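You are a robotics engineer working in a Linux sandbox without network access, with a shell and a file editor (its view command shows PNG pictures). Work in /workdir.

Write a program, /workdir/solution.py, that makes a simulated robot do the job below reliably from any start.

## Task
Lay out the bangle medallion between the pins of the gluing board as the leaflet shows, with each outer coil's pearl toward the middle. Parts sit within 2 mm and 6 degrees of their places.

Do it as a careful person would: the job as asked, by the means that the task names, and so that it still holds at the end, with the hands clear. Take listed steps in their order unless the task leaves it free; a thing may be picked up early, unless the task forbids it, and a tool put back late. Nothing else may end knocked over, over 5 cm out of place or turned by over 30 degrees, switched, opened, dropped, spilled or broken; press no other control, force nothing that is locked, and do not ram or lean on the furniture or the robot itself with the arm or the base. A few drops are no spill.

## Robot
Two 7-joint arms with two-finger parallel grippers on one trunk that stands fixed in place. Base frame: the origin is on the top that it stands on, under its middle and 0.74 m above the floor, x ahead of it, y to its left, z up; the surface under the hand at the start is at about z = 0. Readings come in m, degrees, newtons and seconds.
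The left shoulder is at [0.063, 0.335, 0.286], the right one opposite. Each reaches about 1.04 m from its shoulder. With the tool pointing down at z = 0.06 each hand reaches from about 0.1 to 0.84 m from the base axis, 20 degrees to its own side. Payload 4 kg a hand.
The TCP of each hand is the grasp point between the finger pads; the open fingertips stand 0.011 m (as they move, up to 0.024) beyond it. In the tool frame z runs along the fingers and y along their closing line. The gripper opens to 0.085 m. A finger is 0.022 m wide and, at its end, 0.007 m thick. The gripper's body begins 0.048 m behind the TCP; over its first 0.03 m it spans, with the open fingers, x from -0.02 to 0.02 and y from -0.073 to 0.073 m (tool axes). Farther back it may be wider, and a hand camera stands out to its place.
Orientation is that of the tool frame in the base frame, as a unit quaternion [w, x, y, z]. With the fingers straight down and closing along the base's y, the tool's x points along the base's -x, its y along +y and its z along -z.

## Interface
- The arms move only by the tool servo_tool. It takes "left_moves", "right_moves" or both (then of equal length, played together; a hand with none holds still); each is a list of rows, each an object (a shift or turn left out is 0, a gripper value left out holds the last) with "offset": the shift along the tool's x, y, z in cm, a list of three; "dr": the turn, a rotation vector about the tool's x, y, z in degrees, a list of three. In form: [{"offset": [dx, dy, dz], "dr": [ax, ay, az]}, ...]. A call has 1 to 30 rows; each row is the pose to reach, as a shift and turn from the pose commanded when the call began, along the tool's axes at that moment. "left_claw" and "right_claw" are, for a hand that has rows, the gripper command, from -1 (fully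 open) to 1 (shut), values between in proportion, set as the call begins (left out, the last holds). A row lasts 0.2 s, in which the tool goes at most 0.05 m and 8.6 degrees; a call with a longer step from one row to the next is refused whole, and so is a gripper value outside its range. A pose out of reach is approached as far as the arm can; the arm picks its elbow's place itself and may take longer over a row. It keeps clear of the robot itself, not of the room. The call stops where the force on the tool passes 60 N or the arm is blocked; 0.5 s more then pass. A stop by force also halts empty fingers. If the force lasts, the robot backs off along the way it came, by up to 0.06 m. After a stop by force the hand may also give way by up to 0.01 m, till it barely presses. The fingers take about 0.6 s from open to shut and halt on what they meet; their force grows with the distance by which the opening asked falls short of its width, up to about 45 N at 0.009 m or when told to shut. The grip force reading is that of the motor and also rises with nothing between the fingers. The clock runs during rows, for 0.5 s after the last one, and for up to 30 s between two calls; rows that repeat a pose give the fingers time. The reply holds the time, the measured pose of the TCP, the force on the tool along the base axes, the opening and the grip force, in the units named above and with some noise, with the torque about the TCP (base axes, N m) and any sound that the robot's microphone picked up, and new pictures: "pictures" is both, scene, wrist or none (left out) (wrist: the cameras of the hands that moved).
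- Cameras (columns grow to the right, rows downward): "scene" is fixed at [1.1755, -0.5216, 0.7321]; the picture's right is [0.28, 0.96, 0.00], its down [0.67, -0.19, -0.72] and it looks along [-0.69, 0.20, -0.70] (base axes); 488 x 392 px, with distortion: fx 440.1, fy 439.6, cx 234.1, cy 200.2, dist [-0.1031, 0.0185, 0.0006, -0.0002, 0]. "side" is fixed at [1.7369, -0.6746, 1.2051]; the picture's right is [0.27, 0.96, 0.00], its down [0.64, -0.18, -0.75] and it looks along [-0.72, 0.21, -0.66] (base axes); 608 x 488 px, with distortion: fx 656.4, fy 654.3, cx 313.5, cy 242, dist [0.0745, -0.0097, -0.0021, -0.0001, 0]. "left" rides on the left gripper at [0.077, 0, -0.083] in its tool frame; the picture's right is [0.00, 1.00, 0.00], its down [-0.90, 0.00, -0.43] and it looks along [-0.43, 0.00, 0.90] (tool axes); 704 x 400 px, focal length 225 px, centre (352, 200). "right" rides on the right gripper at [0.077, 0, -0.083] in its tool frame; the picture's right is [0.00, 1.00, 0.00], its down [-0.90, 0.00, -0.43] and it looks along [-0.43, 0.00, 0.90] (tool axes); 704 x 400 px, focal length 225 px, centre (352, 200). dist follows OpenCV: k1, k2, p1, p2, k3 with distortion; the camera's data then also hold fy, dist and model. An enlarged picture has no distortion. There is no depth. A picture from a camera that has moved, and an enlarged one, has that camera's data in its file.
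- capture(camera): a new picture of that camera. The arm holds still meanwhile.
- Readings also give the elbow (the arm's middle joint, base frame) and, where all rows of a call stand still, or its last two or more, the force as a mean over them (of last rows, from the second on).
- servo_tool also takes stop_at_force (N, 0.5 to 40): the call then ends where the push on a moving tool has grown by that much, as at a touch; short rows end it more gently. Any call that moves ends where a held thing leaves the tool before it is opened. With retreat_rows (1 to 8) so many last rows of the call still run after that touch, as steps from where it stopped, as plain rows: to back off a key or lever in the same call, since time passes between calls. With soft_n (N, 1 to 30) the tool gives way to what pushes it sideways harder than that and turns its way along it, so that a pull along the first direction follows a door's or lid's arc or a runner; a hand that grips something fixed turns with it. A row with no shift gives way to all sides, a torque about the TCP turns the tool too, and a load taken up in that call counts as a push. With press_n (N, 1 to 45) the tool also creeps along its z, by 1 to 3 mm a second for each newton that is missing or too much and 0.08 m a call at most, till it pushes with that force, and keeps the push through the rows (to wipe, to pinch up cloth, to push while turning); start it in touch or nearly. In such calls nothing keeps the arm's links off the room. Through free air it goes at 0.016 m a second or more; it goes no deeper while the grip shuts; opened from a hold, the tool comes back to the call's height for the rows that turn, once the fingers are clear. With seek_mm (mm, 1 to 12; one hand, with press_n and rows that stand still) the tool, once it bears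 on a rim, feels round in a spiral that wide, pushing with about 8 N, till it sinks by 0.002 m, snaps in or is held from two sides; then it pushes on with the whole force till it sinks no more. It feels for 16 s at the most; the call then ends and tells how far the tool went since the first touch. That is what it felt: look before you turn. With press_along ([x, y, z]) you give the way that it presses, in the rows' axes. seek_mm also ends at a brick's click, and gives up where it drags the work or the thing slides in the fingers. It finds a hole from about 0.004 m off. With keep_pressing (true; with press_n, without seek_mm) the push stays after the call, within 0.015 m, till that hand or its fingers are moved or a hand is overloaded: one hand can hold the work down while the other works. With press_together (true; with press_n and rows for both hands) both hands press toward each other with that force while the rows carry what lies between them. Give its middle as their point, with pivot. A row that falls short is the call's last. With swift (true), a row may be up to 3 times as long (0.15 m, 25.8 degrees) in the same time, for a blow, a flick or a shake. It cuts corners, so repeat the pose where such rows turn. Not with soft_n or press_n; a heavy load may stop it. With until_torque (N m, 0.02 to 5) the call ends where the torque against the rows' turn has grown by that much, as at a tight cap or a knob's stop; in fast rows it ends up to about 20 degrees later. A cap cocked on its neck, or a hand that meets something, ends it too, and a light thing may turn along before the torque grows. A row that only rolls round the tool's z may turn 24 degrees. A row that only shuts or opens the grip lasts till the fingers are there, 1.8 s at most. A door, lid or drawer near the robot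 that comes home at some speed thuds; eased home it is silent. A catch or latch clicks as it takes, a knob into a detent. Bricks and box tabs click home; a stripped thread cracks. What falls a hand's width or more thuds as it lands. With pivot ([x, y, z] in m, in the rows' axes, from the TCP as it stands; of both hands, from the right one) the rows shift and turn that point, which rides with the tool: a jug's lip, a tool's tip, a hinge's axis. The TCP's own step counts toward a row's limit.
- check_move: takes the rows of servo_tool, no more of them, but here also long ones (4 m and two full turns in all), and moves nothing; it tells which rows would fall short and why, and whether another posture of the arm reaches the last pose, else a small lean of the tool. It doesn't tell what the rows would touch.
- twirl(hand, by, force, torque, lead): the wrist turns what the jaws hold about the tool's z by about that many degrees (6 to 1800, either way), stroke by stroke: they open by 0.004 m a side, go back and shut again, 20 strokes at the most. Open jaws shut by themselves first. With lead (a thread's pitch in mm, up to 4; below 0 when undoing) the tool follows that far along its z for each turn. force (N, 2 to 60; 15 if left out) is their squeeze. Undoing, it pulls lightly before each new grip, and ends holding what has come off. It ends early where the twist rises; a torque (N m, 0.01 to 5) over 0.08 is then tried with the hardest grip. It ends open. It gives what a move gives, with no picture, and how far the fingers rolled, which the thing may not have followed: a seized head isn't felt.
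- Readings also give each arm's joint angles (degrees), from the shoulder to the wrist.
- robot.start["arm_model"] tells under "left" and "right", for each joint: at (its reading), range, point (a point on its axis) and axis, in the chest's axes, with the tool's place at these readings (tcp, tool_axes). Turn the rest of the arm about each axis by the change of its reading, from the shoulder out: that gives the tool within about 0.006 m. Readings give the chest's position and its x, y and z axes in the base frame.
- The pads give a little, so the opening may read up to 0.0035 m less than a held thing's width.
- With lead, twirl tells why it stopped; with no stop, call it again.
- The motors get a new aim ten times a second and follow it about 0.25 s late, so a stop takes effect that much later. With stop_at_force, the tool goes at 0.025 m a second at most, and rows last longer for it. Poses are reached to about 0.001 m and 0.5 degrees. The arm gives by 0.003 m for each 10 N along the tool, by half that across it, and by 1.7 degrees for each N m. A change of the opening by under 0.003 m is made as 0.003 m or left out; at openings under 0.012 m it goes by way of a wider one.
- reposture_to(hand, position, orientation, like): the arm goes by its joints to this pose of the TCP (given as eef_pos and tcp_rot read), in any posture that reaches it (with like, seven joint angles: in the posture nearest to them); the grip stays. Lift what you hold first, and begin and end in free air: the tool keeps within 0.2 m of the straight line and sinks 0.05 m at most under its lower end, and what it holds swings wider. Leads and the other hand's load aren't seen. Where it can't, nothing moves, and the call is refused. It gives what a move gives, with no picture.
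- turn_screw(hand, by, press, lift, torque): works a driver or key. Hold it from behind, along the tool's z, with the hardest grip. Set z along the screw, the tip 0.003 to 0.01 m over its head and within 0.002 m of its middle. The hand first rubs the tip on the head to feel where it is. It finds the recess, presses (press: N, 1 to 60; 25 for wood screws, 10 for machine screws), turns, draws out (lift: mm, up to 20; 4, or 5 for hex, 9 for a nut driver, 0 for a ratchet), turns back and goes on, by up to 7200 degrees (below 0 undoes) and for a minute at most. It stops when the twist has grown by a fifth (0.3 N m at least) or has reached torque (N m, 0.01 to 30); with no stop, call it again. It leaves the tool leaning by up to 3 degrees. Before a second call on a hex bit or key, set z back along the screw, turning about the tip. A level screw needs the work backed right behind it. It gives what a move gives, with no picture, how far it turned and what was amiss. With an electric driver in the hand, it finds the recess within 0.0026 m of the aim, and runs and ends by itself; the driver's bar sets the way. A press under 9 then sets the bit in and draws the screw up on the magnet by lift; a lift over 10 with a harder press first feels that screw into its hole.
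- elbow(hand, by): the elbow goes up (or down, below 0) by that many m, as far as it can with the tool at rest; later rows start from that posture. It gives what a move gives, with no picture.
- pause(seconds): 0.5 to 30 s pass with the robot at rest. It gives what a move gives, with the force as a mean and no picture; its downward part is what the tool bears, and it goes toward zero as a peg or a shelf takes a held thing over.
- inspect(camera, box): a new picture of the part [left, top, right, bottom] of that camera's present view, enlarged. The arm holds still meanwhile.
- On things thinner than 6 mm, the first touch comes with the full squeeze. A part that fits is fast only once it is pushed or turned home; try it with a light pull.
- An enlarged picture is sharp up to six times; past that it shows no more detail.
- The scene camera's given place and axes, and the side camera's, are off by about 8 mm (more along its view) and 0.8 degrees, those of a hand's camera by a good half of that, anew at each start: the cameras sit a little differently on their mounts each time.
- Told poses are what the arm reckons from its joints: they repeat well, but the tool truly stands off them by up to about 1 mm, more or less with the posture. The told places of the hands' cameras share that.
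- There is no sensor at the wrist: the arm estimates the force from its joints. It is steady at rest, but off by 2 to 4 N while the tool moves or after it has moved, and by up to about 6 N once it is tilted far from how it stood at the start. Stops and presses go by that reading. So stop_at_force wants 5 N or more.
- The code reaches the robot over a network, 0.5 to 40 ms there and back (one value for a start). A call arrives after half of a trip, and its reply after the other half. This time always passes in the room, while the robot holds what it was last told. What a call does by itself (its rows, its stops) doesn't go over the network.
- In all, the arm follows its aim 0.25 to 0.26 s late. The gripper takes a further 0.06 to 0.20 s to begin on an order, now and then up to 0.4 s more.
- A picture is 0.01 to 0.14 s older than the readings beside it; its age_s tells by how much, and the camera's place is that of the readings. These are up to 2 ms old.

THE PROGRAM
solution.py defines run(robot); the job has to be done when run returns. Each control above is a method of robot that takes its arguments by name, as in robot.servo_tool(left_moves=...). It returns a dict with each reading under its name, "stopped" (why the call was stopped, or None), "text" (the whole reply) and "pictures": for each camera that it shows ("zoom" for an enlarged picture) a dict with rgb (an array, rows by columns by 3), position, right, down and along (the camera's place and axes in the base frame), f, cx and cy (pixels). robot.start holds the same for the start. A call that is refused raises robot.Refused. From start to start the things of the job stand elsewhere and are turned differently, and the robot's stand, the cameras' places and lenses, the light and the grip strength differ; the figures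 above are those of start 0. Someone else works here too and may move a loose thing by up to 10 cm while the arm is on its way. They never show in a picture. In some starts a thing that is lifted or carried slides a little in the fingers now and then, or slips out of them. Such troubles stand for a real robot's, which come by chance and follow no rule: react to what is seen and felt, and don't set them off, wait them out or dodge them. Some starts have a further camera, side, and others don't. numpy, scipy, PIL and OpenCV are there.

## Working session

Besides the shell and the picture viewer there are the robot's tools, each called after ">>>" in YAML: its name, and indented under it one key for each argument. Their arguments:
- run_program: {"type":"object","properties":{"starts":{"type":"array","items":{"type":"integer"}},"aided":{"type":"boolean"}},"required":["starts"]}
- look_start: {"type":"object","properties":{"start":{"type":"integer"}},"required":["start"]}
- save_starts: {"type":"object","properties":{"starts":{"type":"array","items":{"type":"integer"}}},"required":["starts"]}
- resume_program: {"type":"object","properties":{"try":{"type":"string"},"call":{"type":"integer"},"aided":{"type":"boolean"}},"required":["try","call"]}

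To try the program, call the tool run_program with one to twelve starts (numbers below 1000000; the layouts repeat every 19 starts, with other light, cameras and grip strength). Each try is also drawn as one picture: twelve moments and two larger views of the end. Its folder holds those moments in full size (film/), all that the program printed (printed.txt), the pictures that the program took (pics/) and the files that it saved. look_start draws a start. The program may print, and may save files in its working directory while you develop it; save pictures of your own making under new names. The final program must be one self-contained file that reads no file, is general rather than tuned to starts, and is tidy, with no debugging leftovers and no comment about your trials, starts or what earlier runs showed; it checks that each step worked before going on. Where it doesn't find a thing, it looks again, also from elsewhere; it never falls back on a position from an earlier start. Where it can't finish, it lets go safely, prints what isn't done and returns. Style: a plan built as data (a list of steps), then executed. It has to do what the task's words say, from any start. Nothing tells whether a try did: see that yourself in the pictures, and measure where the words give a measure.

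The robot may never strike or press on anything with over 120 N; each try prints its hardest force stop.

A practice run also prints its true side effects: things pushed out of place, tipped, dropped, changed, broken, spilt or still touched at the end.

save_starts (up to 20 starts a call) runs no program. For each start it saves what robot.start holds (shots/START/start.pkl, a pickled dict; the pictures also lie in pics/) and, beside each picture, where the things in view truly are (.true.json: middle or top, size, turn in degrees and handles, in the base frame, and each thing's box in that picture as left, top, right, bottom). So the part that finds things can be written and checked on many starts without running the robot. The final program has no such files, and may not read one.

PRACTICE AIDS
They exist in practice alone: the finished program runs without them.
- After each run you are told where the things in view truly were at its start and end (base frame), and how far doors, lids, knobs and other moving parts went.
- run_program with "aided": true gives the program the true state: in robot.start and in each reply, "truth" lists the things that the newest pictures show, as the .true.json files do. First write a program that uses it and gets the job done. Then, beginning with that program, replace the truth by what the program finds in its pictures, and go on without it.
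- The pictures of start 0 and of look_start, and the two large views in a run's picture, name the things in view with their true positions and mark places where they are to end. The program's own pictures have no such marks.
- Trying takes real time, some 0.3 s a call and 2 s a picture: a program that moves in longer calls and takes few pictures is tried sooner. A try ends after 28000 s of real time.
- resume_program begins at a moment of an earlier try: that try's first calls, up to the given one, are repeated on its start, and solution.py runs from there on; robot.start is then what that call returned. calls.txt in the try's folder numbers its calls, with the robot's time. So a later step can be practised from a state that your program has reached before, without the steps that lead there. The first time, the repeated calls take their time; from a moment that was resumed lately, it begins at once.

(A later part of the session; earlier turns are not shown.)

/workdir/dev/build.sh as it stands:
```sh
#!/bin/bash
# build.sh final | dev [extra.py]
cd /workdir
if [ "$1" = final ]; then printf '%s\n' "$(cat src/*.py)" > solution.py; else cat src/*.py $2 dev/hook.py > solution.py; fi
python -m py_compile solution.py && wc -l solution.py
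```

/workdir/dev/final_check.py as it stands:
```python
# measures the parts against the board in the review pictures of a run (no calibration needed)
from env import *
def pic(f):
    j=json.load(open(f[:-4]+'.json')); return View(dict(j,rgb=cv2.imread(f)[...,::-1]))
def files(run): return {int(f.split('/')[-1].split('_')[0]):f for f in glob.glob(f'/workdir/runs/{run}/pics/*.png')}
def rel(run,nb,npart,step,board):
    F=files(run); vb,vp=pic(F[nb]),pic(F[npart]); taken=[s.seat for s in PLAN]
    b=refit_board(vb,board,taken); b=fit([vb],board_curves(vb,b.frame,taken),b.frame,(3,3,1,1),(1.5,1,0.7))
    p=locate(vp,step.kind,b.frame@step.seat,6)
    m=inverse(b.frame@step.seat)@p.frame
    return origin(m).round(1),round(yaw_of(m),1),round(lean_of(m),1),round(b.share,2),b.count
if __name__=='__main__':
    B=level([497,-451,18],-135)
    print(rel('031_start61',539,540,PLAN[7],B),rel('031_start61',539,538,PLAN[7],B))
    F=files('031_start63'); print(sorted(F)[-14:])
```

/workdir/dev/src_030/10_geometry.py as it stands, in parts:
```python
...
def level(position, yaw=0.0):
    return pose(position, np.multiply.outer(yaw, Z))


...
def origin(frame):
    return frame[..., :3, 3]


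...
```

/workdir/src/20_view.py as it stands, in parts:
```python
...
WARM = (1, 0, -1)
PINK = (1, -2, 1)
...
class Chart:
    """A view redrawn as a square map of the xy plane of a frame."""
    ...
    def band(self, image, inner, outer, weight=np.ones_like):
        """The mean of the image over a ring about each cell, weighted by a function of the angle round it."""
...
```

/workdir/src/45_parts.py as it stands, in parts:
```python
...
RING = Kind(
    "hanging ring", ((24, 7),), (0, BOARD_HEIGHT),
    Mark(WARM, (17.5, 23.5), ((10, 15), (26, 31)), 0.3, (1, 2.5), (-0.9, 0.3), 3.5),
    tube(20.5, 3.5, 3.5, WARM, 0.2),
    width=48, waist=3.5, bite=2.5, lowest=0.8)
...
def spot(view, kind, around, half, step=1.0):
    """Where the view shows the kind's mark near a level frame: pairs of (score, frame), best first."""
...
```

```bash
cd /workdir; ls runs/031_start61 runs/031_start61/film; cat runs/031_start61/printed.txt; cp solution.py dev/final_v2.py; md5sum solution.py; cat src/60_ground.py | head -150
```

```text
runs/031_start61:
calls.txt
film
film.png
pics
printed.txt
solution.py

runs/031_start61/film:
00_0s.png
01_21s.png
02_70s.png
03_103s.png
04_140s.png
05_176s.png
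06_242s.png
07_304s.png
08_379s.png
09_467s.png
10_651s.png
11_745s.png
centre piece: it is no longer where it was.
coil 1: it doesn't lie on its seat yet.
pearl: the fingers can't get at it.
pearl: the fingers can't get at it.
pearl: the fingers can't get at it.
pearl: the fingers can't get at it.
pearl: the fingers can't get at it.
pearl: the fingers can't get at it.
Not done, or not seen to be: pearl.
c865a5e0ebe500caa9865d02baffb4c6  solution.py
# ---------------------------------------------------------------- obstacles

LEAFLET_SIZE = (193.0, 420.0, 265.0)    # depth, width and height as it stands
LEAFLET_PRINT = 400.0                   # the width of what is printed on it
LEAFLET_SLOPE = np.tan(np.radians(60))
WORK_HALF = 450.0                       # parts are sought this far from the board


class Relief:
    """A height map of what stands about a centre, each thing widened by a margin."""
    HALF = 650

    def __init__(self, centre, margin):
        self.corner, self.margin = np.asarray(centre)[:2] - self.HALF, margin
        self.heights = np.zeros((2 * self.HALF, 2 * self.HALF), np.float32)

    def add(self, frame, reach, height):
        """Raise the map to height(x, y), a function of the frame's coordinates, within reach of its origin."""
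        middle, reach = origin(frame)[:2] - self.corner, reach + self.margin + 2
        low, high = np.clip([middle - reach, middle + reach], 0, 2 * self.HALF).astype(int)
        local = apply(inverse(level(origin(frame), yaw_of(frame))),
                      lattice(np.arange(low[0], high[0]), np.arange(low[1], high[1]), [0]) + [*self.corner, 0])
        window = self.heights[low[0]:high[0], low[1]:high[1]]
        np.maximum(window, height(local[:, 0], local[:, 1]).reshape(window.shape), out=window)

    def add_post(self, frame, radius, height):
        self.add(frame, radius, lambda x, y: (np.hypot(x, y) < radius + self.margin) * (origin(frame)[2] + height))

    def add_block(self, frame, half, height):
        self.add(frame, np.hypot(*half), lambda x, y: (origin(frame)[2] + height) * (
            (np.abs(x) < half[0] + self.margin) & (np.abs(y) < half[1] + self.margin)))

    def add_leaflet(self, front, doubt):
        depth, width, height = LEAFLET_SIZE
        ahead, reach = 2 + 5 * self.margin, width / 2 + (3 + doubt / 2) * self.margin
        self.add(front, np.hypot(depth + ahead, reach), lambda x, y: np.clip(
            (ahead - x) * LEAFLET_SLOPE, 0, height + ahead) * ((x > -depth - ahead) & (np.abs(y) < reach)))

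    def gap(self, frames, points):
        """For each frame, the least height of its points over the map."""
        placed = apply(frames, points)
        cells = np.clip(np.rint(placed[..., :2] - self.corner).astype(int), 0, 2 * self.HALF - 1)
        return (placed[..., 2] - self.heights[cells[..., 0], cells[..., 1]]).min(-1)


def box_skin(spacing, *spans):
    points = lattice(*(np.linspace(low, high, int((high - low) / spacing) + 2) for low, high in spans))
    return points[((points == points.min(0)) | (points == points.max(0))).any(1)]


HAND_BODY = np.vstack([
    box_skin(22, (30, 100), (-20, 20), (-118, -77)), box_skin(22, (30, 78), (-50, 50), (-165, -130)),
    box_skin(22, (-60, -30), (-25, 25), (-130, -80)),
    *(45 * toward(np.arange(0, 360, 30.0)) + depth * Z for depth in range(-340, -70, 22))])


def hand_skin(closed, opened):
    """Points on the hand, in the tool frame, that cover its fingers from one opening to the other."""
    tip, pad = fingertip(closed), (-PAD_HALF, PAD_HALF)
    finger = np.vstack([box_skin(3, pad, (closed / 2, opened / 2 + 7), (tip - 7, tip)),
                        box_skin(5, pad, (closed / 2, opened / 2 + 7), (-20, tip - 10)),
                        box_skin(4, (-8, 8), (opened / 2 + 10, opened / 2 + 13.5), (-20, tip - 7)),
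                        box_skin(14, (-14, 14), (closed / 2, opened / 2 + 24), (-40, -20)),
                        box_skin(20, (-20, 20), (closed / 2, opened / 2 + 33), (-60, -40)),
                        box_skin(20, (-20, 20), (0, min(opened / 2 + 43, 73)), (-100, -60))])
    return np.vstack([finger, finger * [1, -1, 1], HAND_BODY])


def stereo_points(first, second):
    """The places of the features that two views share."""
    finder = cv2.SIFT_create(contrastThreshold=0.02)
    features = [finder.detectAndCompute(cv2.cvtColor(view.rgb, cv2.COLOR_RGB2GRAY), None) for view in (first, second)]
    if min(len(keys) for keys, _ in features) < 2:
        return np.zeros((0, 3))
    pairs = np.array([(*features[0][0][best.queryIdx].pt, *features[1][0][best.trainIdx].pt)
                      for best, other in cv2.BFMatcher().knnMatch(features[0][1], features[1][1], 2)
                      if best.distance < 0.8 * other.distance]).reshape(-1, 4)
    rays, other_rays, base = first.rays(pairs[:, :2]), second.rays(pairs[:, 2:]), origin(second.camera - first.camera)
    normals = np.cross(rays, other_rays)
    ranges = (np.cross(base, other_rays) * normals).sum(1) / (length(normals) ** 2 + 1e-12)
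    agree = np.abs((unit(np.cross(base, rays)) * other_rays).sum(1)) < 0.005
    return (origin(first.camera) + ranges[:, None] * rays)[agree & (ranges > 100) & (ranges < 800)]


def find_leaflet(points):
    """The frame of the middle of the leaning sheet's foot, x pointing out of it, and its doubt sideways; or None."""
    points = points[(points[:, 2] > 25) & (points[:, 2] < LEAFLET_SIZE[2])]
    if len(points) < 25:
        return None
    yaws = np.arange(0, 360, 0.5)
    fronts = toward(yaws) @ points.T + points[:, 2] / LEAFLET_SLOPE
    support = np.array([(np.abs(row - row[:, None]) < 5).sum(1) for row in fronts])
    best, example = np.unravel_index(support.argmax(), support.shape)
    on_sheet = np.abs(fronts[best] - fronts[best, example]) < 7
    along = points[on_sheet] @ toward(yaws[best] + 90)
    along = along[np.abs(along - np.median(along)) < 0.75 * LEAFLET_SIZE[1]]
    if len(along) < 25:
        return None
    middle = [np.median(fronts[best, on_sheet]), (along.max() + along.min()) / 2, 0]
    return about(Z, yaws[best]) @ pose(middle), max(LEAFLET_PRINT - np.ptp(along), 0) / 2


def find_rest(view, bangle):
    """The frame of the dark bar under a bangle, x along it; None if it lies on none."""
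    frames = lattice(np.arange(-90, 90, 2), np.arange(-20, 21, 2))
    frames = level([*origin(bangle)[:2], 0], frames[:, 0]) @ pose(np.outer(frames[:, 1], Y))
    left, bar, right = (
        np.nan_to_num(view.colours(apply(frames, lattice(np.arange(-39, 40, 6), across, [7]))) @ BRIGHT,
                      nan=5).mean(1) for across in ((27, 30, 36), (-23, -20, 0, 20, 23), (-27, -30, -36)))
    contrast = (left + right) / 2 - bar - np.abs(left - right) / 4
    return frames[contrast.argmax()] if contrast.max() > 0.35 else None
```

>>> run_program:
  starts: [72,73,74,75,76,77,78,79,80,81,82,83]

```text
start 72: the program ran to its end; ended at 508 s after 502 calls; force stops 0; side effects: none; picture: runs/035_start72/film.png
truly, at the start (base frame, m): pink centre piece middle [0.473, -0.239, 0.006], turned 173.0 degrees; pearl coil middle [0.662, -0.47, 0.005], turned -61.0 degrees; pearl coil middle [0.741, -0.489, 0.005], turned -166.0 degrees; pearl coil middle [0.626, -0.512, 0.005], turned -122.0 degrees; pearl coil middle [0.718, -0.549, 0.005], turned 6.0 degrees; pearl coil middle [0.575, -0.548, 0.005], turned 84.0 degrees; pearl coil middle [0.647, -0.595, 0.005], turned -110.0 degrees; pearl coil middle [0.526, -0.593, 0.005], turned 118.0 degrees; pearl coil middle [0.589, -0.689, 0.005], turned 28.0 degrees; thin bangle middle [0.373, -0.186, 0.018], turned 138.0 degrees; thin bangle middle [0.307, -0.259, 0.018], turned 138.0 degrees; thin bangle middle [0.241, -0.331, 0.018], turned 138.0 degrees; loose pearl middle [0.417, -0.342, 0.017], turned 131.0 degrees; hanging ring middle [0.31, -0.396, 0.004], turned 135.0 degrees; tight pompom middle [0.219, -0.45, 0.017], turned -161.0 degrees; medallion leaflet middle [0.325, -0.711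, 0.133], turned 131.0 degrees
truly, at the end (base frame, m): pink centre piece middle [0.497, -0.451, 0.024], turned 151.0 degrees; pearl coil middle [0.545, -0.451, 0.023], turned 1.0 degrees; pearl coil middle [0.497, -0.401, 0.023], turned 88.0 degrees; pearl coil middle [0.531, -0.485, 0.023], turned -43.0 degrees; pearl coil middle [0.462, -0.416, 0.023], turned 136.0 degrees; pearl coil middle [0.497, -0.5, 0.023], turned -89.0 degrees; pearl coil middle [0.531, -0.417, 0.023], turned 48.0 degrees; pearl coil middle [0.461, -0.486, 0.023], turned -138.0 degrees; pearl coil middle [0.448, -0.451, 0.023], turned 180.0 degrees; thin bangle middle [0.497, -0.451, 0.027], turned 99.0 degrees; thin bangle middle [0.496, -0.45, 0.021], turned 93.0 degrees; thin bangle middle [0.497, -0.452, 0.024], turned 121.0 degrees; loose pearl middle [0.497, -0.452, 0.024], turned 116.0 degrees; hanging ring middle [0.434, -0.514, 0.022], turned 120.0 degrees; tight pompom middle [0.557, -0.39, 0.035], turned -114.0 degrees; gluing board middle [0.497, -0.451, 0.016], turned 135.0 degrees
pompom: it doesn't lie on its seat yet.
The medallion is laid out.

start 73: the program ran to its end; ended at 525 s after 539 calls; force stops 0; side effects: none; picture: runs/035_start73/film.png
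truly, at the start (base frame, m): pink centre piece middle [0.507, -0.239, 0.006], turned 144.0 degrees; pearl coil middle [0.7, -0.413, 0.005], turned -72.0 degrees; pearl coil middle [0.74, -0.483, 0.005], turned 176.0 degrees; pearl coil middle [0.63, -0.503, 0.005], turned -142.0 degrees; pearl coil middle [0.685, -0.55, 0.005], turned -27.0 degrees; pearl coil middle [0.584, -0.557, 0.005], turned 48.0 degrees; pearl coil middle [0.636, -0.604, 0.005], turned -100.0 degrees; pearl coil middle [0.497, -0.633, 0.005], turned 159.0 degrees; pearl coil middle [0.56, -0.615, 0.005], turned 21.0 degrees; thin bangle middle [0.385, -0.196, 0.018], turned 131.0 degrees; thin bangle middle [0.311, -0.261, 0.018], turned 131.0 degrees; thin bangle middle [0.238, -0.326, 0.018], turned 131.0 degrees; loose pearl middle [0.375, -0.298, 0.017], turned 136.0 degrees; hanging ring middle [0.401, -0.358, 0.004], turned -160.0 degrees; tight pompom middle [0.422, -0.267, 0.017], turned 41.0 degrees; gluing board middle [0.497, -0.451, 0.016], turned 135.0 degrees
truly, at the end (base frame, m): pink centre piece middle [0.496, -0.451, 0.024], turned 123.0 degrees; pearl coil middle [0.545, -0.451, 0.023], turned 0.0 degrees; pearl coil middle [0.448, -0.451, 0.024], turned -178.0 degrees; pearl coil middle [0.531, -0.485, 0.023], turned -46.0 degrees; pearl coil middle [0.531, -0.416, 0.023], turned 44.0 degrees; pearl coil middle [0.461, -0.485, 0.023], turned -136.0 degrees; pearl coil middle [0.462, -0.416, 0.024], turned 135.0 degrees; pearl coil middle [0.497, -0.401, 0.023], turned 89.0 degrees; pearl coil middle [0.496, -0.5, 0.023], turned -88.0 degrees; thin bangle middle [0.496, -0.451, 0.024], turned 94.0 degrees; thin bangle middle [0.496, -0.45, 0.021], turned 86.0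 degrees; thin bangle middle [0.497, -0.45, 0.027], turned 123.0 degrees; loose pearl middle [0.497, -0.451, 0.024], turned 113.0 degrees; hanging ring middle [0.434, -0.514, 0.022], turned 179.0 degrees; tight pompom middle [0.557, -0.391, 0.035], turned 27.0 degrees; gluing board middle [0.497, -0.451, 0.016], turned 135.0 degrees
coil 8: it doesn't lie on its seat yet.
The medallion is laid out.

start 74: the program ran to its end; ended at 617 s after 610 calls; force stops 0; side effects: none; picture: runs/035_start74/film.png
truly, at the start (base frame, m): pink centre piece middle [0.574, -0.249, 0.006], turned -141.0 degrees; pearl coil middle [0.695, -0.411, 0.005], turned -20.0 degrees; pearl coil middle [0.749, -0.526, 0.005], turned 146.0 degrees; pearl coil middle [0.621, -0.532, 0.005], turned -139.0 degrees; pearl coil middle [0.687, -0.514, 0.005], turned -20.0 degrees; pearl coil middle [0.561, -0.56, 0.005], turned 70.0 degrees; pearl coil middle [0.506, -0.665, 0.005], turned -100.0 degrees; pearl coil middle [0.525, -0.597, 0.005], turned 147.0 degrees; pearl coil middle [0.648, -0.58, 0.005], turned 46.0 degrees; thin bangle middle [0.417, -0.195, 0.018], turned 134.0 degrees; thin bangle middle [0.346, -0.262, 0.018], turned 134.0 degrees; thin bangle middle [0.275, -0.33, 0.018], turned 134.0 degrees; loose pearl middle [0.445, -0.253, 0.017], turned 44.0 degrees; hanging ring middle [0.332, -0.167, 0.004], turned -58.0 degrees; tight pompom middle [0.313, -0.426, 0.017], turned 123.0 degrees; medallion leaflet middle [0.341, -0.743, 0.133], turned 128.0 degrees
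truly, at the end (base frame, m): pink centre piece middle [0.497, -0.45, 0.024], turned -163.0 degrees; pearl coil middle [0.531, -0.416, 0.023], turned 43.0 degrees; pearl coil middle [0.447, -0.451, 0.023], turned -179.0 degrees; pearl coil middle [0.531, -0.486, 0.023], turned -45.0 degrees; pearl coil middle [0.546, -0.451, 0.023], turned 0.0 degrees; pearl coil middle [0.462, -0.486, 0.023], turned -134.0 degrees; pearl coil middle [0.462, -0.416, 0.023], turned 134.0 degrees; pearl coil middle [0.496, -0.5, 0.023], turned -91.0 degrees; pearl coil middle [0.496, -0.402, 0.024], turned 90.0 degrees; thin bangle middle [0.497, -0.45, 0.027], turned 99.0 degrees; thin bangle middle [0.496, -0.452, 0.021], turned 104.0 degrees; thin bangle middle [0.497, -0.45, 0.024], turned 134.0 degrees; loose pearl middle [0.497, -0.451, 0.024], turned 21.0 degrees; hanging ring middle [0.433, -0.514, 0.022], turned -119.0 degrees; tight pompom middle [0.557, -0.391, 0.035], turned 155.0 degrees; gluing board middle [0.497, -0.451, 0.016], turned 135.0 degrees
coil 5: it doesn't lie on its seat yet.
bangle 2: it doesn't lie on its seat yet.
bangle 3: it doesn't lie on its seat yet.
hanging ring: the fingers can't get at it.
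The medallion is laid out.

start 75: the program ran to its end; ended at 575 s after 561 calls; force stops 0; side effects: none; picture: runs/035_start75/film.png
truly, at the start (base frame, m): pink centre piece middle [0.306, 0.448, 0.006], turned -119.0 degrees; pearl coil middle [0.404, 0.621, 0.005], turned 23.0 degrees; pearl coil middle [0.532, 0.678, 0.005], turned -133.0 degrees; pearl coil middle [0.536, 0.587, 0.005], turned -40.0 degrees; pearl coil middle [0.601, 0.669, 0.005], turned 47.0 degrees; pearl coil middle [0.501, 0.627, 0.005], turned -165.0 degrees; pearl coil middle [0.6, 0.557, 0.005], turned -16.0 degrees; pearl coil middle [0.668, 0.484, 0.005], turned -135.0 degrees; pearl coil middle [0.672, 0.566, 0.005], turned 97.0 degrees; thin bangle middle [0.237, 0.339, 0.018], turned -134.0 degrees; thin bangle middle [0.307, 0.271, 0.018], turned -134.0 degrees; thin bangle middle [0.377, 0.202, 0.018], turned -134.0 degrees; loose pearl middle [0.323, 0.351, 0.017], turned -162.0 degrees; hanging ring middle [0.39, 0.379, 0.004], turned -51.0 degrees; tight pompom middle [0.461, 0.247, 0.017], turned -20.0 degrees; bangle rest middle [0.307, 0.271, 0.008], turned -134.0 degrees
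truly, at the end (base frame, m): pink centre piece middle [0.486, 0.461, 0.024], turned -99.0 degrees; pearl coil middle [0.487, 0.51, 0.023], turned 92.0 degrees; pearl coil middle [0.451, 0.496, 0.023], turned 134.0 degrees; pearl coil middle [0.535, 0.461, 0.023], turned 0.0 degrees; pearl coil middle [0.487, 0.412, 0.023], turned -89.0 degrees; pearl coil middle [0.521, 0.495, 0.023], turned 46.0 degrees; pearl coil middle [0.521, 0.427, 0.023], turned -45.0 degrees; pearl coil middle [0.437, 0.461, 0.023], turned -180.0 degrees; pearl coil middle [0.452, 0.426, 0.023], turned -136.0 degrees; thin bangle middle [0.487, 0.462, 0.024], turned -134.0 degrees; thin bangle middle [0.487, 0.461, 0.021], turned -103.0 degrees; thin bangle middle [0.487, 0.461, 0.027], turned -96.0 degrees; loose pearl middle [0.486, 0.462, 0.024], turned -147.0 degrees; hanging ring middle [0.55, 0.398, 0.022], turned -28.0 degrees; tight pompom middle [0.425, 0.521, 0.035], turned 18.0 degrees; gluing board middle [0.487, 0.461, 0.016], turned -135.0 degrees
coil 2: it isn't to be seen in the fingers.
bangle 2: it doesn't lie on its seat yet.
bangle 3: it doesn't lie on its seat yet.
pearl: it doesn't lie on its seat yet.
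The medallion is laid out.

start 76: the program ran to its end; ended at 572 s after 583 calls; force stops 0; side effects: none; picture: runs/035_start76/film.png
truly, at the start (base frame, m): pink centre piece middle [0.549, -0.249, 0.006], turned -138.0 degrees; pearl coil middle [0.689, -0.446, 0.005], turned -61.0 degrees; pearl coil middle [0.734, -0.521, 0.005], turned 164.0 degrees; pearl coil middle [0.627, -0.505, 0.005], turned -111.0 degrees; pearl coil middle [0.676, -0.568, 0.005], turned -42.0 degrees; pearl coil middle [0.57, -0.546, 0.005], turned 76.0 degrees; pearl coil middle [0.6, -0.595, 0.005], turned -76.0 degrees; pearl coil middle [0.532, -0.61, 0.005], turned 139.0 degrees; pearl coil middle [0.667, -0.643, 0.005], turned 58.0 degrees; thin bangle middle [0.416, -0.162, 0.018], turned 138.0 degrees; thin bangle middle [0.35, -0.234, 0.018], turned 138.0 degrees; thin bangle middle [0.284, -0.306, 0.018], turned 138.0 degrees; loose pearl middle [0.464, -0.318, 0.017], turned 162.0 degrees; hanging ring middle [0.372, -0.367, 0.004], turned 129.0 degrees; tight pompom middle [0.156, -0.417, 0.017], turned -93.0 degrees; medallion leaflet middle [0.321, -0.633, 0.133], turned 134.0 degrees
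truly, at the end (base frame, m): pink centre piece middle [0.496, -0.451, 0.024], turned -160.0 degrees; pearl coil middle [0.545, -0.45, 0.023], turned -1.0 degrees; pearl coil middle [0.461, -0.416, 0.023], turned 135.0 degrees; pearl coil middle [0.53, -0.486, 0.023], turned -43.0 degrees; pearl coil middle [0.496, -0.402, 0.023], turned 90.0 degrees; pearl coil middle [0.46, -0.485, 0.023], turned -136.0 degrees; pearl coil middle [0.53, -0.415, 0.023], turned 44.0 degrees; pearl coil middle [0.496, -0.5, 0.023], turned -92.0 degrees; pearl coil middle [0.447, -0.45, 0.023], turned 179.0 degrees; thin bangle middle [0.496, -0.449, 0.027], turned 100.0 degrees; thin bangle middle [0.496, -0.45, 0.024], turned 101.0 degrees; thin bangle middle [0.496, -0.451, 0.021], turned 122.0 degrees; loose pearl middle [0.497, -0.453, 0.024], turned 147.0 degrees; hanging ring middle [0.433, -0.514, 0.022], turned 106.0 degrees; tight pompom middle [0.557, -0.39, 0.035], turned -42.0 degrees; gluing board middle [0.496, -0.451, 0.016], turned 135.0 degrees
coil 8: it doesn't lie on its seat yet.
bangle 2: it doesn't lie on its seat yet.
The medallion is laid out.

start 77: the program ran to its end; ended at 719 s after 636 calls; force stops 0; side effects: none; picture: runs/035_start77/film.png
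truly, at the start (base frame, m): pink centre piece middle [0.471, -0.198, 0.006], turned -44.0 degrees; pearl coil middle [0.626, -0.338, 0.005], turned -53.0 degrees; pearl coil middle [0.658, -0.469, 0.005], turned 154.0 degrees; pearl coil middle [0.626, -0.521, 0.005], turned -130.0 degrees; pearl coil middle [0.735, -0.457, 0.005], turned -51.0 degrees; pearl coil middle [0.564, -0.565, 0.005], turned 78.0 degrees; pearl coil middle [0.624, -0.606, 0.005], turned -108.0 degrees; pearl coil middle [0.518, -0.627, 0.005], turned 147.0 degrees; pearl coil middle [0.682, -0.566, 0.005], turned 64.0 degrees; thin bangle middle [0.347, -0.234, 0.018], turned 138.0 degrees; thin bangle middle [0.281, -0.306, 0.018], turned 138.0 degrees; thin bangle middle [0.215, -0.379, 0.018], turned 138.0 degrees; loose pearl middle [0.468, -0.291, 0.017], turned 144.0 degrees; hanging ring middle [0.387, -0.317, 0.004], turned 105.0 degrees; tight pompom middle [0.304, -0.405, 0.017], turned -93.0 degrees; medallion leaflet middle [0.223, -0.666, 0.133], turned 137.0 degrees
truly, at the end (base frame, m): pink centre piece middle [0.496, -0.451, 0.024], turned -75.0 degrees; pearl coil middle [0.545, -0.451, 0.023], turned -1.0 degrees; pearl coil middle [0.53, -0.486, 0.023], turned -47.0 degrees; pearl coil middle [0.461, -0.416, 0.023], turned 134.0 degrees; pearl coil middle [0.53, -0.416, 0.023], turned 46.0 degrees; pearl coil middle [0.462, -0.486, 0.023], turned -135.0 degrees; pearl coil middle [0.496, -0.401, 0.023], turned 90.0 degrees; pearl coil middle [0.495, -0.5, 0.023], turned -89.0 degrees; pearl coil middle [0.446, -0.451, 0.023], turned 179.0 degrees; thin bangle middle [0.497, -0.45, 0.024], turned 100.0 degrees; thin bangle middle [0.496, -0.451, 0.021],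 turned 106.0 degrees; thin bangle middle [0.497, -0.45, 0.027], turned -170.0 degrees; loose pearl middle [0.497, -0.451, 0.024], turned 121.0 degrees; hanging ring middle [0.433, -0.514, 0.022], turned 68.0 degrees; tight pompom middle [0.556, -0.389, 0.035], turned -78.0 degrees; gluing board middle [0.496, -0.451, 0.016], turned 135.0 degrees
coil 2: it is no longer where it was.
coil 4: it doesn't lie on its seat yet.
coil 6: the arm stopped short (stopped in row 8 (right hand): the held thing left the tool; the commanded pose is now the measured one).
coil 7: the arm stopped short (stopped in row 5 (right hand): the held thing left the tool; the commanded pose is now the measured one).
coil 7: the arm stopped short (stopped in row 4 (right hand): the held thing left the tool; the commanded pose is now the measured one).
bangle 3: it doesn't lie on its seat yet.
The medallion is laid out.

start 78: the program ran to its end; ended at 536 s after 510 calls; force stops 0; side effects: none; picture: runs/035_start78/film.png
truly, at the start (base frame, m): pink centre piece middle [0.563, -0.249, 0.006], turned -111.0 degrees; pearl coil middle [0.675, -0.387, 0.005], turned -74.0 degrees; pearl coil middle [0.7, -0.516, 0.005], turned 136.0 degrees; pearl coil middle [0.656, -0.463, 0.005], turned -155.0 degrees; pearl coil middle [0.687, -0.573, 0.005], turned -49.0 degrees; pearl coil middle [0.589, -0.551, 0.005], turned 69.0 degrees; pearl coil middle [0.637, -0.639, 0.005], turned -81.0 degrees; pearl coil middle [0.487, -0.639, 0.005], turned 132.0 degrees; pearl coil middle [0.53, -0.664, 0.005], turned 39.0 degrees; thin bangle middle [0.37, -0.241, 0.018], turned 133.0 degrees; thin bangle middle [0.299, -0.308, 0.018], turned 133.0 degrees; thin bangle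 middle [0.227, -0.375, 0.018], turned 133.0 degrees; loose pearl middle [0.475, -0.284, 0.017], turned 138.0 degrees; hanging ring middle [0.401, -0.363, 0.004], turned 168.0 degrees; tight pompom middle [0.314, -0.538, 0.017], turned 159.0 degrees; gluing board middle [0.496, -0.451, 0.016], turned 135.0 degrees
truly, at the end (base frame, m): pink centre piece middle [0.497, -0.451, 0.024], turned -133.0 degrees; pearl coil middle [0.545, -0.451, 0.023], turned -1.0 degrees; pearl coil middle [0.531, -0.417, 0.023], turned 45.0 degrees; pearl coil middle [0.531, -0.486, 0.023], turned -47.0 degrees; pearl coil middle [0.496, -0.402, 0.023], turned 90.0 degrees; pearl coil middle [0.461, -0.486, 0.023], turned -136.0 degrees; pearl coil middle [0.448, -0.452, 0.023], turned -179.0 degrees; pearl coil middle [0.496, -0.5, 0.023], turned -90.0 degrees; pearl coil middle [0.462, -0.416, 0.023], turned 134.0 degrees; thin bangle middle [0.496, -0.451, 0.024], turned 103.0 degrees; thin bangle middle [0.496, -0.452, 0.021], turned 103.0 degrees; thin bangle middle [0.496, -0.452, 0.027], turned 155.0 degrees; loose pearl middle [0.496, -0.45, 0.024], turned 115.0 degrees; hanging ring middle [0.433, -0.514, 0.022], turned 146.0 degrees; tight pompom middle [0.557, -0.391, 0.035], turned -172.0 degrees; gluing board middle [0.496, -0.451, 0.016], turned 135.0 degrees
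bangle 1: it doesn't lie on its seat yet.
The medallion is laid out.

start 79: the program ran to its end; ended at 524 s after 533 calls; force stops 0; side effects: none; picture: runs/035_start79/film.png
truly, at the start (base frame, m): pink centre piece middle [0.46, -0.265, 0.006], turned 142.0 degrees; pearl coil middle [0.683, -0.399, 0.005], turned -59.0 degrees; pearl coil middle [0.717, -0.478, 0.005], turned -163.0 degrees; pearl coil middle [0.608, -0.502, 0.005], turned -153.0 degrees; pearl coil middle [0.651, -0.467, 0.005], turned -60.0 degrees; pearl coil middle [0.571, -0.575, 0.005], turned 91.0 degrees; pearl coil middle [0.683, -0.597, 0.005], turned -111.0 degrees; pearl coil middle [0.528, -0.621, 0.005], turned 153.0 degrees; pearl coil middle [0.658, -0.654, 0.005], turned 32.0 degrees; thin bangle middle [0.384, -0.176, 0.018], turned 135.0 degrees; thin bangle middle [0.315, -0.246, 0.018], turned 135.0 degrees; thin bangle middle [0.246, -0.315, 0.018], turned 135.0 degrees; loose pearl middle [0.413, -0.347, 0.017], turned 132.0 degrees; hanging ring middle [0.341, -0.418, 0.004], turned 139.0 degrees; tight pompom middle [0.581, -0.293, 0.017], turned -172.0 degrees; medallion leaflet middle [0.291, -0.598, 0.133], turned 133.0 degrees
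truly, at the end (base frame, m): pink centre piece middle [0.497, -0.451, 0.024], turned 119.0 degrees; pearl coil middle [0.545, -0.451, 0.023], turned -1.0 degrees; pearl coil middle [0.531, -0.417, 0.023], turned 41.0 degrees; pearl coil middle [0.497, -0.5, 0.023], turned -90.0 degrees; pearl coil middle [0.531, -0.487, 0.023], turned -43.0 degrees; pearl coil middle [0.462, -0.486, 0.023], turned -137.0 degrees; pearl coil middle [0.462, -0.417, 0.023], turned 134.0 degrees; pearl coil middle [0.496, -0.402, 0.023], turned 90.0 degrees; pearl coil middle [0.447, -0.451, 0.023], turned -180.0 degrees; thin bangle middle [0.497, -0.45, 0.028], turned 98.0 degrees; thin bangle middle [0.496, -0.452, 0.021], turned 83.0 degrees; thin bangle middle [0.496, -0.452, 0.024], turned 121.0 degrees; loose pearl middle [0.496, -0.453, 0.024], turned 124.0 degrees; hanging ring middle [0.434, -0.515, 0.022], turned 124.0 degrees; tight pompom middle [0.558, -0.391, 0.035], turned 180.0 degrees; gluing board middle [0.496, -0.451, 0.016], turned 135.0 degrees
coil 3: it doesn't lie on its seat yet.
coil 6: it doesn't lie on its seat yet.
bangle 1: it doesn't lie on its seat yet.
The medallion is laid out.

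start 80: the program ran to its end; ended at 571 s after 581 calls; force stops 0; side effects: none; picture: runs/035_start80/film.png
truly, at the start (base frame, m): pink centre piece middle [0.493, -0.253, 0.006], turned -163.0 degrees; pearl coil middle [0.659, -0.469, 0.005], turned -72.0 degrees; pearl coil middle [0.737, -0.492, 0.005], turned 161.0 degrees; pearl coil middle [0.629, -0.515, 0.005], turned -152.0 degrees; pearl coil middle [0.694, -0.565, 0.005], turned -23.0 degrees; pearl coil middle [0.548, -0.567, 0.005], turned 67.0 degrees; pearl coil middle [0.607, -0.606, 0.005], turned -108.0 degrees; pearl coil middle [0.492, -0.629, 0.005], turned 36.0 degrees; pearl coil middle [0.642, -0.668, 0.005], turned 57.0 degrees; thin bangle middle [0.389, -0.163, 0.018], turned 135.0 degrees; thin bangle middle [0.32, -0.232, 0.018], turned 135.0 degrees; thin bangle middle [0.251, -0.302, 0.018], turned 135.0 degrees; loose pearl middle [0.403, -0.307, 0.017], turned 128.0 degrees; hanging ring middle [0.346, -0.383, 0.004], turned -23.0 degrees; tight pompom middle [0.251, -0.431, 0.017], turned 74.0 degrees; medallion leaflet middle [0.27, -0.652, 0.133], turned 135.0 degrees
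truly, at the end (base frame, m): pink centre piece middle [0.496, -0.45, 0.024], turned 174.0 degrees; pearl coil middle [0.545, -0.451, 0.023], turned 3.0 degrees; pearl coil middle [0.462, -0.416, 0.023], turned 136.0 degrees; pearl coil middle [0.531, -0.485, 0.023], turned -44.0 degrees; pearl coil middle [0.497, -0.402, 0.023], turned 92.0 degrees; pearl coil middle [0.462, -0.485, 0.023], turned -135.0 degrees; pearl coil middle [0.531, -0.416, 0.023], turned 43.0 degrees; pearl coil middle [0.497, -0.5, 0.023], turned -91.0 degrees; pearl coil middle [0.448, -0.45, 0.023], turned 177.0 degrees; thin bangle middle [0.496, -0.45, 0.027], turned 89.0 degrees; thin bangle middle [0.497, -0.45, 0.021], turned 98.0 degrees; thin bangle middle [0.497, -0.45, 0.024], turned 104.0 degrees; loose pearl middle [0.496, -0.45, 0.024], turned 105.0 degrees; hanging ring middle [0.433, -0.513, 0.022], turned -39.0 degrees; tight pompom middle [0.557, -0.39, 0.035], turned 102.0 degrees; gluing board middle [0.497, -0.451, 0.016], turned 135.0 degrees
bangle 1: it doesn't lie on its seat yet.
pompom: it doesn't lie on its seat yet.
The medallion is laid out.

start 81: the program ran to its end; ended at 1063 s after 908 calls; force stops 0; side effects: none; picture: runs/035_start81/film.png
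truly, at the start (base frame, m): pink centre piece middle [0.302, 0.409, 0.006], turned -66.0 degrees; pearl coil middle [0.509, 0.624, 0.005], turned 48.0 degrees; pearl coil middle [0.589, 0.66, 0.005], turned -70.0 degrees; pearl coil middle [0.537, 0.574, 0.005], turned -34.0 degrees; pearl coil middle [0.622, 0.613, 0.005], turned 44.0 degrees; pearl coil middle [0.605, 0.519, 0.005], turned 162.0 degrees; pearl coil middle [0.744, 0.447, 0.005], turned -34.0 degrees; pearl coil middle [0.663, 0.323, 0.005], turned -156.0 degrees; pearl coil middle [0.709, 0.505, 0.005], turned 130.0 degrees; thin bangle middle [0.287, 0.283, 0.018], turned -132.0 degrees; thin bangle middle [0.359, 0.217, 0.018], turned -132.0 degrees; thin bangle middle [0.431, 0.151, 0.018], turned -132.0 degrees; loose pearl middle [0.432, 0.317, 0.017], turned -129.0 degrees; hanging ring middle [0.439, 0.595, 0.004], turned -53.0 degrees; tight pompom middle [0.537, 0.211, 0.017], turned -80.0 degrees; bangle rest middle [0.359, 0.217, 0.008], turned -132.0 degrees
truly, at the end (base frame, m): pink centre piece middle [0.521, 0.425, 0.024], turned -69.0 degrees; pearl coil middle [0.522, 0.376, 0.023], turned -88.0 degrees; pearl coil middle [0.487, 0.461, 0.023], turned 133.0 degrees; pearl coil middle [0.557, 0.461, 0.023], turned 45.0 degrees; pearl coil middle [0.521, 0.475, 0.023], turned 93.0 degrees; pearl coil middle [0.571, 0.425, 0.023], turned 1.0 degrees; pearl coil middle [0.487, 0.39, 0.023], turned -135.0 degrees; pearl coil middle [0.556, 0.39, 0.023], turned -45.0 degrees; pearl coil middle [0.473, 0.425, 0.023], turned 179.0 degrees; thin bangle middle [0.522, 0.425, 0.024], turned -102.0 degrees; thin bangle middle [0.522, 0.426, 0.021], turned -102.0 degrees; thin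 bangle middle [0.522, 0.425, 0.027], turned -95.0 degrees; loose pearl middle [0.521, 0.426, 0.024], turned -114.0 degrees; hanging ring middle [0.439, 0.595, 0.004], turned -53.0 degrees; tight pompom middle [0.537, 0.211, 0.017], turned -80.0 degrees; gluing board middle [0.522, 0.426, 0.016], turned -135.0 degrees
coil 2: it doesn't lie on its seat yet.
coil 3: it doesn't lie on its seat yet.
coil 4: the fingers closed on nothing.
coil 4: it doesn't lie on its seat yet.
coil 4: it doesn't lie on its seat yet.
coil 8: the arm stopped short (stopped in row 8 (left hand): the held thing left the tool; the commanded pose is now the measured one).
coil 8: it is no longer where it was.
coil 8: it is no longer where it was.
coil 8: it is no longer where it was.
bangle 3: it doesn't lie on its seat yet.
hanging ring: no loose hanging ring is in sight.
hanging ring: no loose hanging ring is in sight.
hanging ring: no loose hanging ring is in sight.
hanging ring: no loose hanging ring is in sight.
hanging ring: no loose hanging ring is in sight.
hanging ring: no loose hanging ring is in sight.
hanging ring: no loose hanging ring is in sight.
hanging ring: no loose hanging ring is in sight.
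hanging ring: no loose hanging ring is in sight.
hanging ring: no loose hanging ring is in sight.
Stopping: no loose hanging ring is in sight.
Not done, or not seen to be: hanging ring, pompom.

start 82: the program ran to its end; ended at 834 s after 793 calls; force stops 0; side effects: none; picture: runs/035_start82/film.png
truly, at the start (base frame, m): pink centre piece middle [0.438, -0.384, 0.006], turned 126.0 degrees; pearl coil middle [0.708, -0.509, 0.005], turned -61.0 degrees; pearl coil middle [0.798, -0.505, 0.005], turned -178.0 degrees; pearl coil middle [0.66, -0.56, 0.005], turned -130.0 degrees; pearl coil middle [0.723, -0.575, 0.005], turned -53.0 degrees; pearl coil middle [0.607, -0.605, 0.005], turned 103.0 degrees; pearl coil middle [0.652, -0.655, 0.005], turned -117.0 degrees; pearl coil middle [0.449, -0.65, 0.005], turned 157.0 degrees; pearl coil middle [0.667, -0.713, 0.005], turned 32.0 degrees; thin bangle middle [0.404, -0.232, 0.018], turned 141.0 degrees; thin bangle middle [0.342, -0.308, 0.018], turned 141.0 degrees; thin bangle middle [0.28, -0.384, 0.018], turned 141.0 degrees; hanging ring middle [0.309, -0.479, 0.004], turned -16.0 degrees; tight pompom middle [0.517, -0.689, 0.017], turned 109.0 degrees; gluing board middle [0.532, -0.486, 0.016], turned 135.0 degrees; medallion leaflet middle [0.247, -0.657, 0.133], turned 139.0 degrees
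truly, at the end (base frame, m): pink centre piece middle [0.532, -0.487, 0.024], turned 125.0 degrees; pearl coil middle [0.58, -0.487, 0.023], turned 1.0 degrees; pearl coil middle [0.497, -0.452, 0.023], turned 133.0 degrees; pearl coil middle [0.565, -0.523, 0.023], turned -49.0 degrees; pearl coil middle [0.566, -0.452, 0.023], turned 47.0 degrees; pearl coil middle [0.531, -0.536, 0.023], turned -91.0 degrees; pearl coil middle [0.531, -0.438, 0.023], turned 92.0 degrees; pearl coil middle [0.496, -0.522, 0.023], turned -135.0 degrees; pearl coil middle [0.482, -0.487, 0.023], turned 180.0 degrees; thin bangle middle [0.532, -0.487, 0.027], turned 103.0 degrees; thin bangle middle [0.53, -0.486, 0.021], turned 118.0 degrees; thin bangle middle [0.532, -0.486, 0.024], turned 127.0 degrees; loose pearl middle [0.532, -0.488, 0.024], turned 6.0 degrees; hanging ring middle [0.468, -0.55, 0.022], turned -16.0 degrees; tight pompom middle [0.592, -0.427, 0.035], turned 136.0 degrees; gluing board middle [0.531, -0.487, 0.016], turned 135.0 degrees
coil 7: it doesn't lie on its seat yet.
bangle 1: it doesn't lie on its seat yet.
bangle 3: it doesn't lie on its seat yet.
pearl: the arm stopped short (stopped in row 3 (right hand): the held thing left the tool; the commanded pose is now the measured one).
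pearl: the fingers closed on nothing.
pearl: the fingers closed on nothing.
pearl: the fingers closed on nothing.
pearl: it isn't to be seen in the fingers.
pearl: the fingers closed on nothing.
pearl: the fingers closed on nothing.
The medallion is laid out.

start 83: the program ran to its end; ended at 535 s after 552 calls; force stops 0; side effects: none; picture: runs/035_start83/film.png
truly, at the start (base frame, m): pink centre piece middle [0.459, -0.291, 0.006], turned 149.0 degrees; pearl coil middle [0.667, -0.444, 0.005], turned -54.0 degrees; pearl coil middle [0.718, -0.42, 0.005], turned -177.0 degrees; pearl coil middle [0.635, -0.511, 0.005], turned -137.0 degrees; pearl coil middle [0.728, -0.494, 0.005], turned -45.0 degrees; pearl coil middle [0.568, -0.549, 0.005], turned 61.0 degrees; pearl coil middle [0.687, -0.597, 0.005], turned -105.0 degrees; pearl coil middle [0.496, -0.652, 0.005], turned 157.0 degrees; pearl coil middle [0.525, -0.601, 0.005], turned 18.0 degrees; thin bangle middle [0.393, -0.192, 0.018], turned 130.0 degrees; thin bangle middle [0.318, -0.255, 0.018], turned 130.0 degrees; thin bangle middle [0.243, -0.317, 0.018], turned 130.0 degrees; loose pearl middle [0.366, -0.381, 0.017], turned 134.0 degrees; hanging ring middle [0.629, -0.321, 0.004], turned -93.0 degrees; tight pompom middle [0.294, -0.406, 0.017], turned -44.0 degrees; gluing board middle [0.497, -0.451, 0.016], turned 135.0 degrees
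truly, at the end (base frame, m): pink centre piece middle [0.497, -0.45, 0.024], turned 128.0 degrees; pearl coil middle [0.546, -0.452, 0.023], turned -2.0 degrees; pearl coil middle [0.531, -0.416, 0.023], turned 44.0 degrees; pearl coil middle [0.531, -0.485, 0.023], turned -43.0 degrees; pearl coil middle [0.496, -0.402, 0.023], turned 87.0 degrees; pearl coil middle [0.461, -0.485, 0.023], turned -136.0 degrees; pearl coil middle [0.448, -0.451, 0.023], turned 180.0 degrees; pearl coil middle [0.462, -0.416, 0.023], turned 134.0 degrees; pearl coil middle [0.497, -0.499, 0.023], turned -89.0 degrees; thin bangle middle [0.497, -0.451, 0.024], turned 84.0 degrees; thin bangle middle [0.496, -0.45, 0.021], turned 100.0 degrees; thin bangle middle [0.497, -0.451, 0.027], turned 107.0 degrees; loose pearl middle [0.497, -0.452, 0.024], turned 127.0 degrees; hanging ring middle [0.433, -0.514, 0.022], turned -124.0 degrees; tight pompom middle [0.558, -0.391, 0.035], turned -14.0 degrees; gluing board middle [0.497, -0.451, 0.016], turned 135.0 degrees
coil 3: it doesn't lie on its seat yet.
coil 4: it doesn't lie on its seat yet.
bangle 1: it doesn't lie on its seat yet.
hanging ring: it doesn't lie on its seat yet.
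The medallion is laid out.
```

View /workdir/runs/035_start81/film.png

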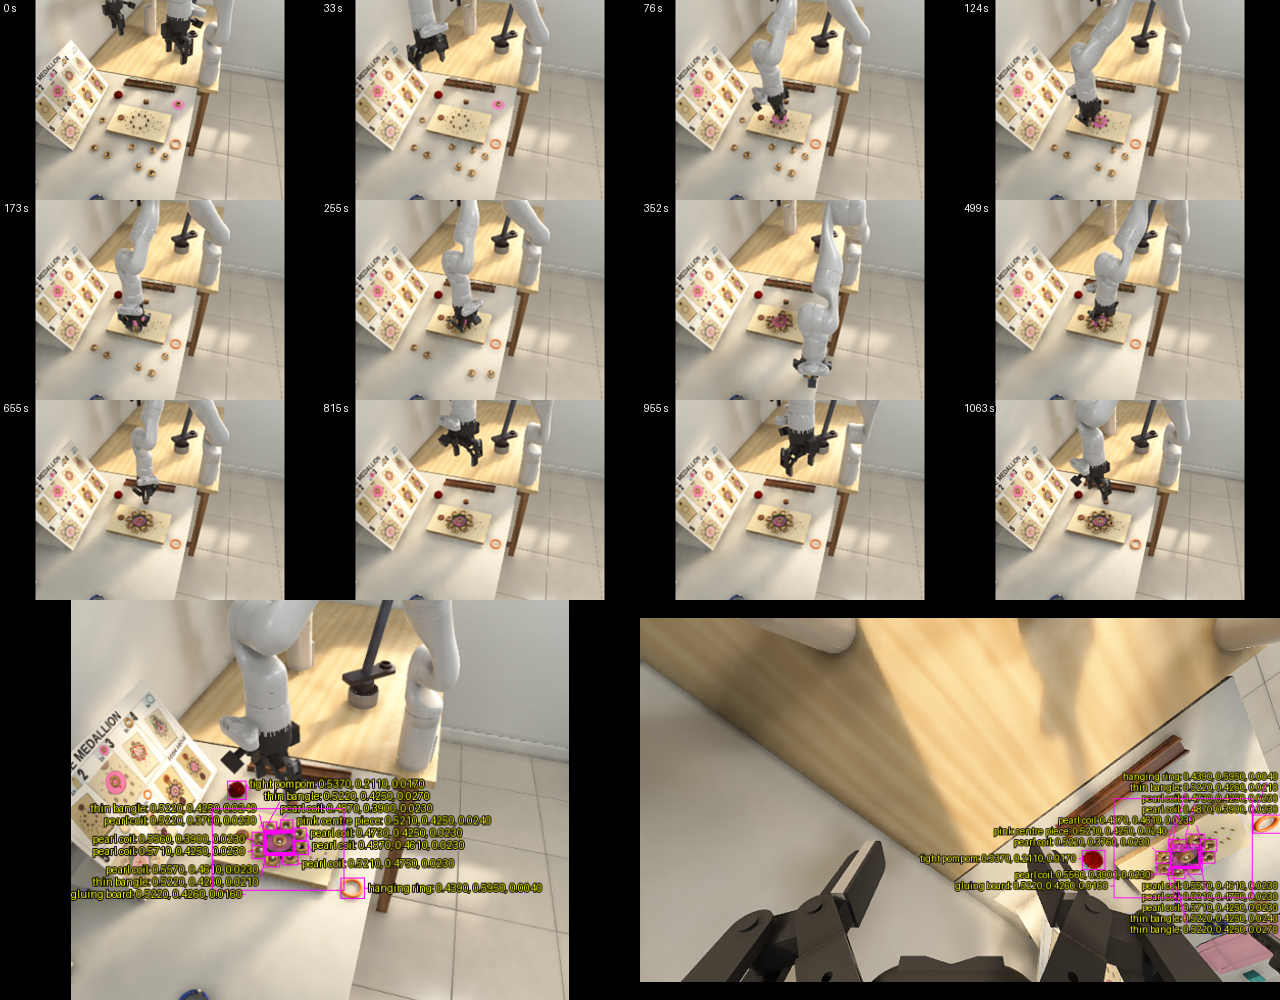

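```bash
cd /workdir; cat dev/crop.py dev/pics.py dev/mkres.py; ls runs/035_start81/pics | wc -l; head -60 runs/035_start81/calls.txt | cut -c1-150
```

```text
# crop.py RUN x y z half first [last] : crops about a point from the pictures of a run
import sys,glob,json,cv2,numpy as np
run=sys.argv[1]; P=np.array(sys.argv[2:5],float)/1000; half=float(sys.argv[5])/1000; first=int(sys.argv[6]); last=int(sys.argv[7]) if len(sys.argv)>7 else 10**6
ims=[]
for f in sorted(glob.glob(f'/workdir/runs/{run}/pics/*.png'),key=lambda f:int(f.split('/')[-1].split('_')[0])):
    n=int(f.split('/')[-1].split('_')[0])
    if not first<=n<=last: continue
    j=json.load(open(f[:-4]+'.json')); im=cv2.imread(f)
    R=np.array([j['right'],j['down'],j['along']]); C=np.array(j['position'])
    t=np.linspace(-half,half,160); X,Y=np.meshgrid(t,-t); Q=(np.stack([X,Y,0*X],-1)+P-C)@R.T
    u=(Q[...,:2]/Q[...,2:]*j['f']+[j['cx'],j['cy']]).astype(np.float32)
    c=u[80,80]
    if not(0<c[0]<im.shape[1] and 0<c[1]<im.shape[0]) or j['f']<300: continue
    o=cv2.remap(im,u,None,cv2.INTER_CUBIC); cv2.putText(o,str(n),(2,12),0,0.45,(255,255,255),1); ims.append(o)
ims=ims[:48]
while len(ims)%8: ims.append(np.zeros_like(ims[0]))
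cv2.imwrite('/workdir/dev/a.png',np.vstack([np.hstack(ims[i:i+8]) for i in range(0,len(ims),8)]))
import sys,glob,cv2,numpy as np
run=sys.argv[1]; first,last=int(sys.argv[2]),int(sys.argv[3]); ims=[]
for f in sorted(glob.glob(f'/workdir/runs/{run}/pics/*.png'),key=lambda f:int(f.split('/')[-1].split('_')[0])):
    n=int(f.split('/')[-1].split('_')[0])
    if first<=n<=last:
        o=cv2.resize(cv2.imread(f),(352,200),interpolation=cv2.INTER_AREA); cv2.putText(o,str(n),(2,16),0,0.6,(255,255,255),2); ims.append(o)
ims=ims[:24]
while len(ims)%4: ims.append(np.zeros_like(ims[0]))
cv2.imwrite('/workdir/dev/a.png',np.vstack([np.hstack(ims[i:i+4]) for i in range(0,len(ims),4)]))
# mkres.py run view_index driver.py : solution.py = src + driver (with STATE) + hook
import sys,pickle,numpy as np,subprocess
run,idx,drv=sys.argv[1],int(sys.argv[2]),sys.argv[3]
E=pickle.load(open(f'/workdir/runs/{run}/views.pkl','rb')); e=E[idx]
s=int(run.split('start')[1]); st=pickle.load(open(f'/workdir/shots/{s%19}/start.pkl','rb'))
txt='''

STATE=dict(mount=np.array(%r),cast=np.array(%r),board=np.array(%r),side=%r)
def setup(robot,done):
    robot.start.setdefault("arm_model",{STATE["side"]:{"point":[0,%r]}})
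    job=Job(robot); job.arm=Arm(robot,STATE["side"]); job.arm.mount,job.arm.cast,job.board=STATE["mount"],STATE["cast"],STATE["board"]
    job.arm.home=job.arm.reply; job.laid=list(PLAN[:done]); return job
'''%(e['mount'].tolist(),e['cast'].tolist(),e['board'].tolist(),e['side'],list(st['arm_model'][e['side']]['point'][1]))
open('/tmp/extra.py','w').write(txt+open(drv).read())
subprocess.run(['/workdir/dev/build.sh','dev','/tmp/extra.py'])
742
1 3.0 s servo_tool
2 5.3 s servo_tool
3 8.1 s servo_tool
4 10.8 s servo_tool
5 13.6 s servo_tool
6 14.5 s servo_tool
7 14.5 s capture
8 16.7 s servo_tool
9 16.7 s inspect
10 19.3 s servo_tool
11 19.3 s inspect
12 21.9 s servo_tool
13 21.9 s inspect
14 24.5 s servo_tool
15 24.5 s inspect
16 27.1 s servo_tool
17 28.4 s elbow
18 28.4 s inspect
19 29.9 s servo_tool
20 31.6 s servo_tool
21 31.6 s capture
22 31.6 s inspect
23 32.7 s servo_tool
24 32.7 s capture
25 32.7 s inspect
26 35.8 s servo_tool
27 38.5 s servo_tool
28 38.5 s capture
29 38.5 s inspect
30 39.7 s servo_tool
31 39.7 s capture
32 39.7 s inspect
33 51.6 s servo_tool
34 51.6 s inspect
35 53.7 s servo_tool
36 53.7 s inspect
37 57.4 s servo_tool
38 57.4 s inspect
39 58.4 s servo_tool
40 59.7 s servo_tool
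41 60.4 s servo_tool
42 61.1 s servo_tool
43 61.8 s servo_tool
44 62.5 s servo_tool
45 63.2 s servo_tool
46 63.9 s servo_tool
47 70.0 s servo_tool
48 71.5 s servo_tool
49 73.1 s servo_tool
50 75.6 s servo_tool
51 75.6 s inspect
52 75.6 s inspect
53 76.7 s servo_tool
54 77.4 s servo_tool
55 78.5 s servo_tool
56 78.5 s inspect
57 80.1 s servo_tool
58 81.4 s servo_tool
59 81.4 s inspect
60 81.5 s inspect
```

```bash
cd /workdir/dev; python3 crop.py 035_start81 439 595 4 45 1 999; cat > t71.py <<'EOF'
from env import *
from final_check import pic,files
F=files('035_start81')
for n in (22,25,29,32,21,24,28,31):
    v=pic(F[n]); c=Chart(v,level([439,595,3.5]),45,1.0)
    if c.seen.mean()<0.9: continue
    out=[]
    for ring in ((17.5,23.5),(10,15),(26,31)):
        b=c.band(c.logs,*ring)[45,45]; out.append((np.exp(b).round()-10,round(float(b@WARM),2),round(float(b@PINK),2)))
    print(n,out)
    print([ (round(s,2),origin(f).round()) for s,f in spot(v,RING,level([522,425,0]),450,1.25)][:3])
EOF
python3 t71.py
```

```text
Traceback (most recent call last):
  File "/workdir/dev/t71.py", line 5, in <module>
    v=pic(F[n]); c=Chart(v,level([439,595,3.5]),45,1.0)
          ~^^^
KeyError: 22
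```

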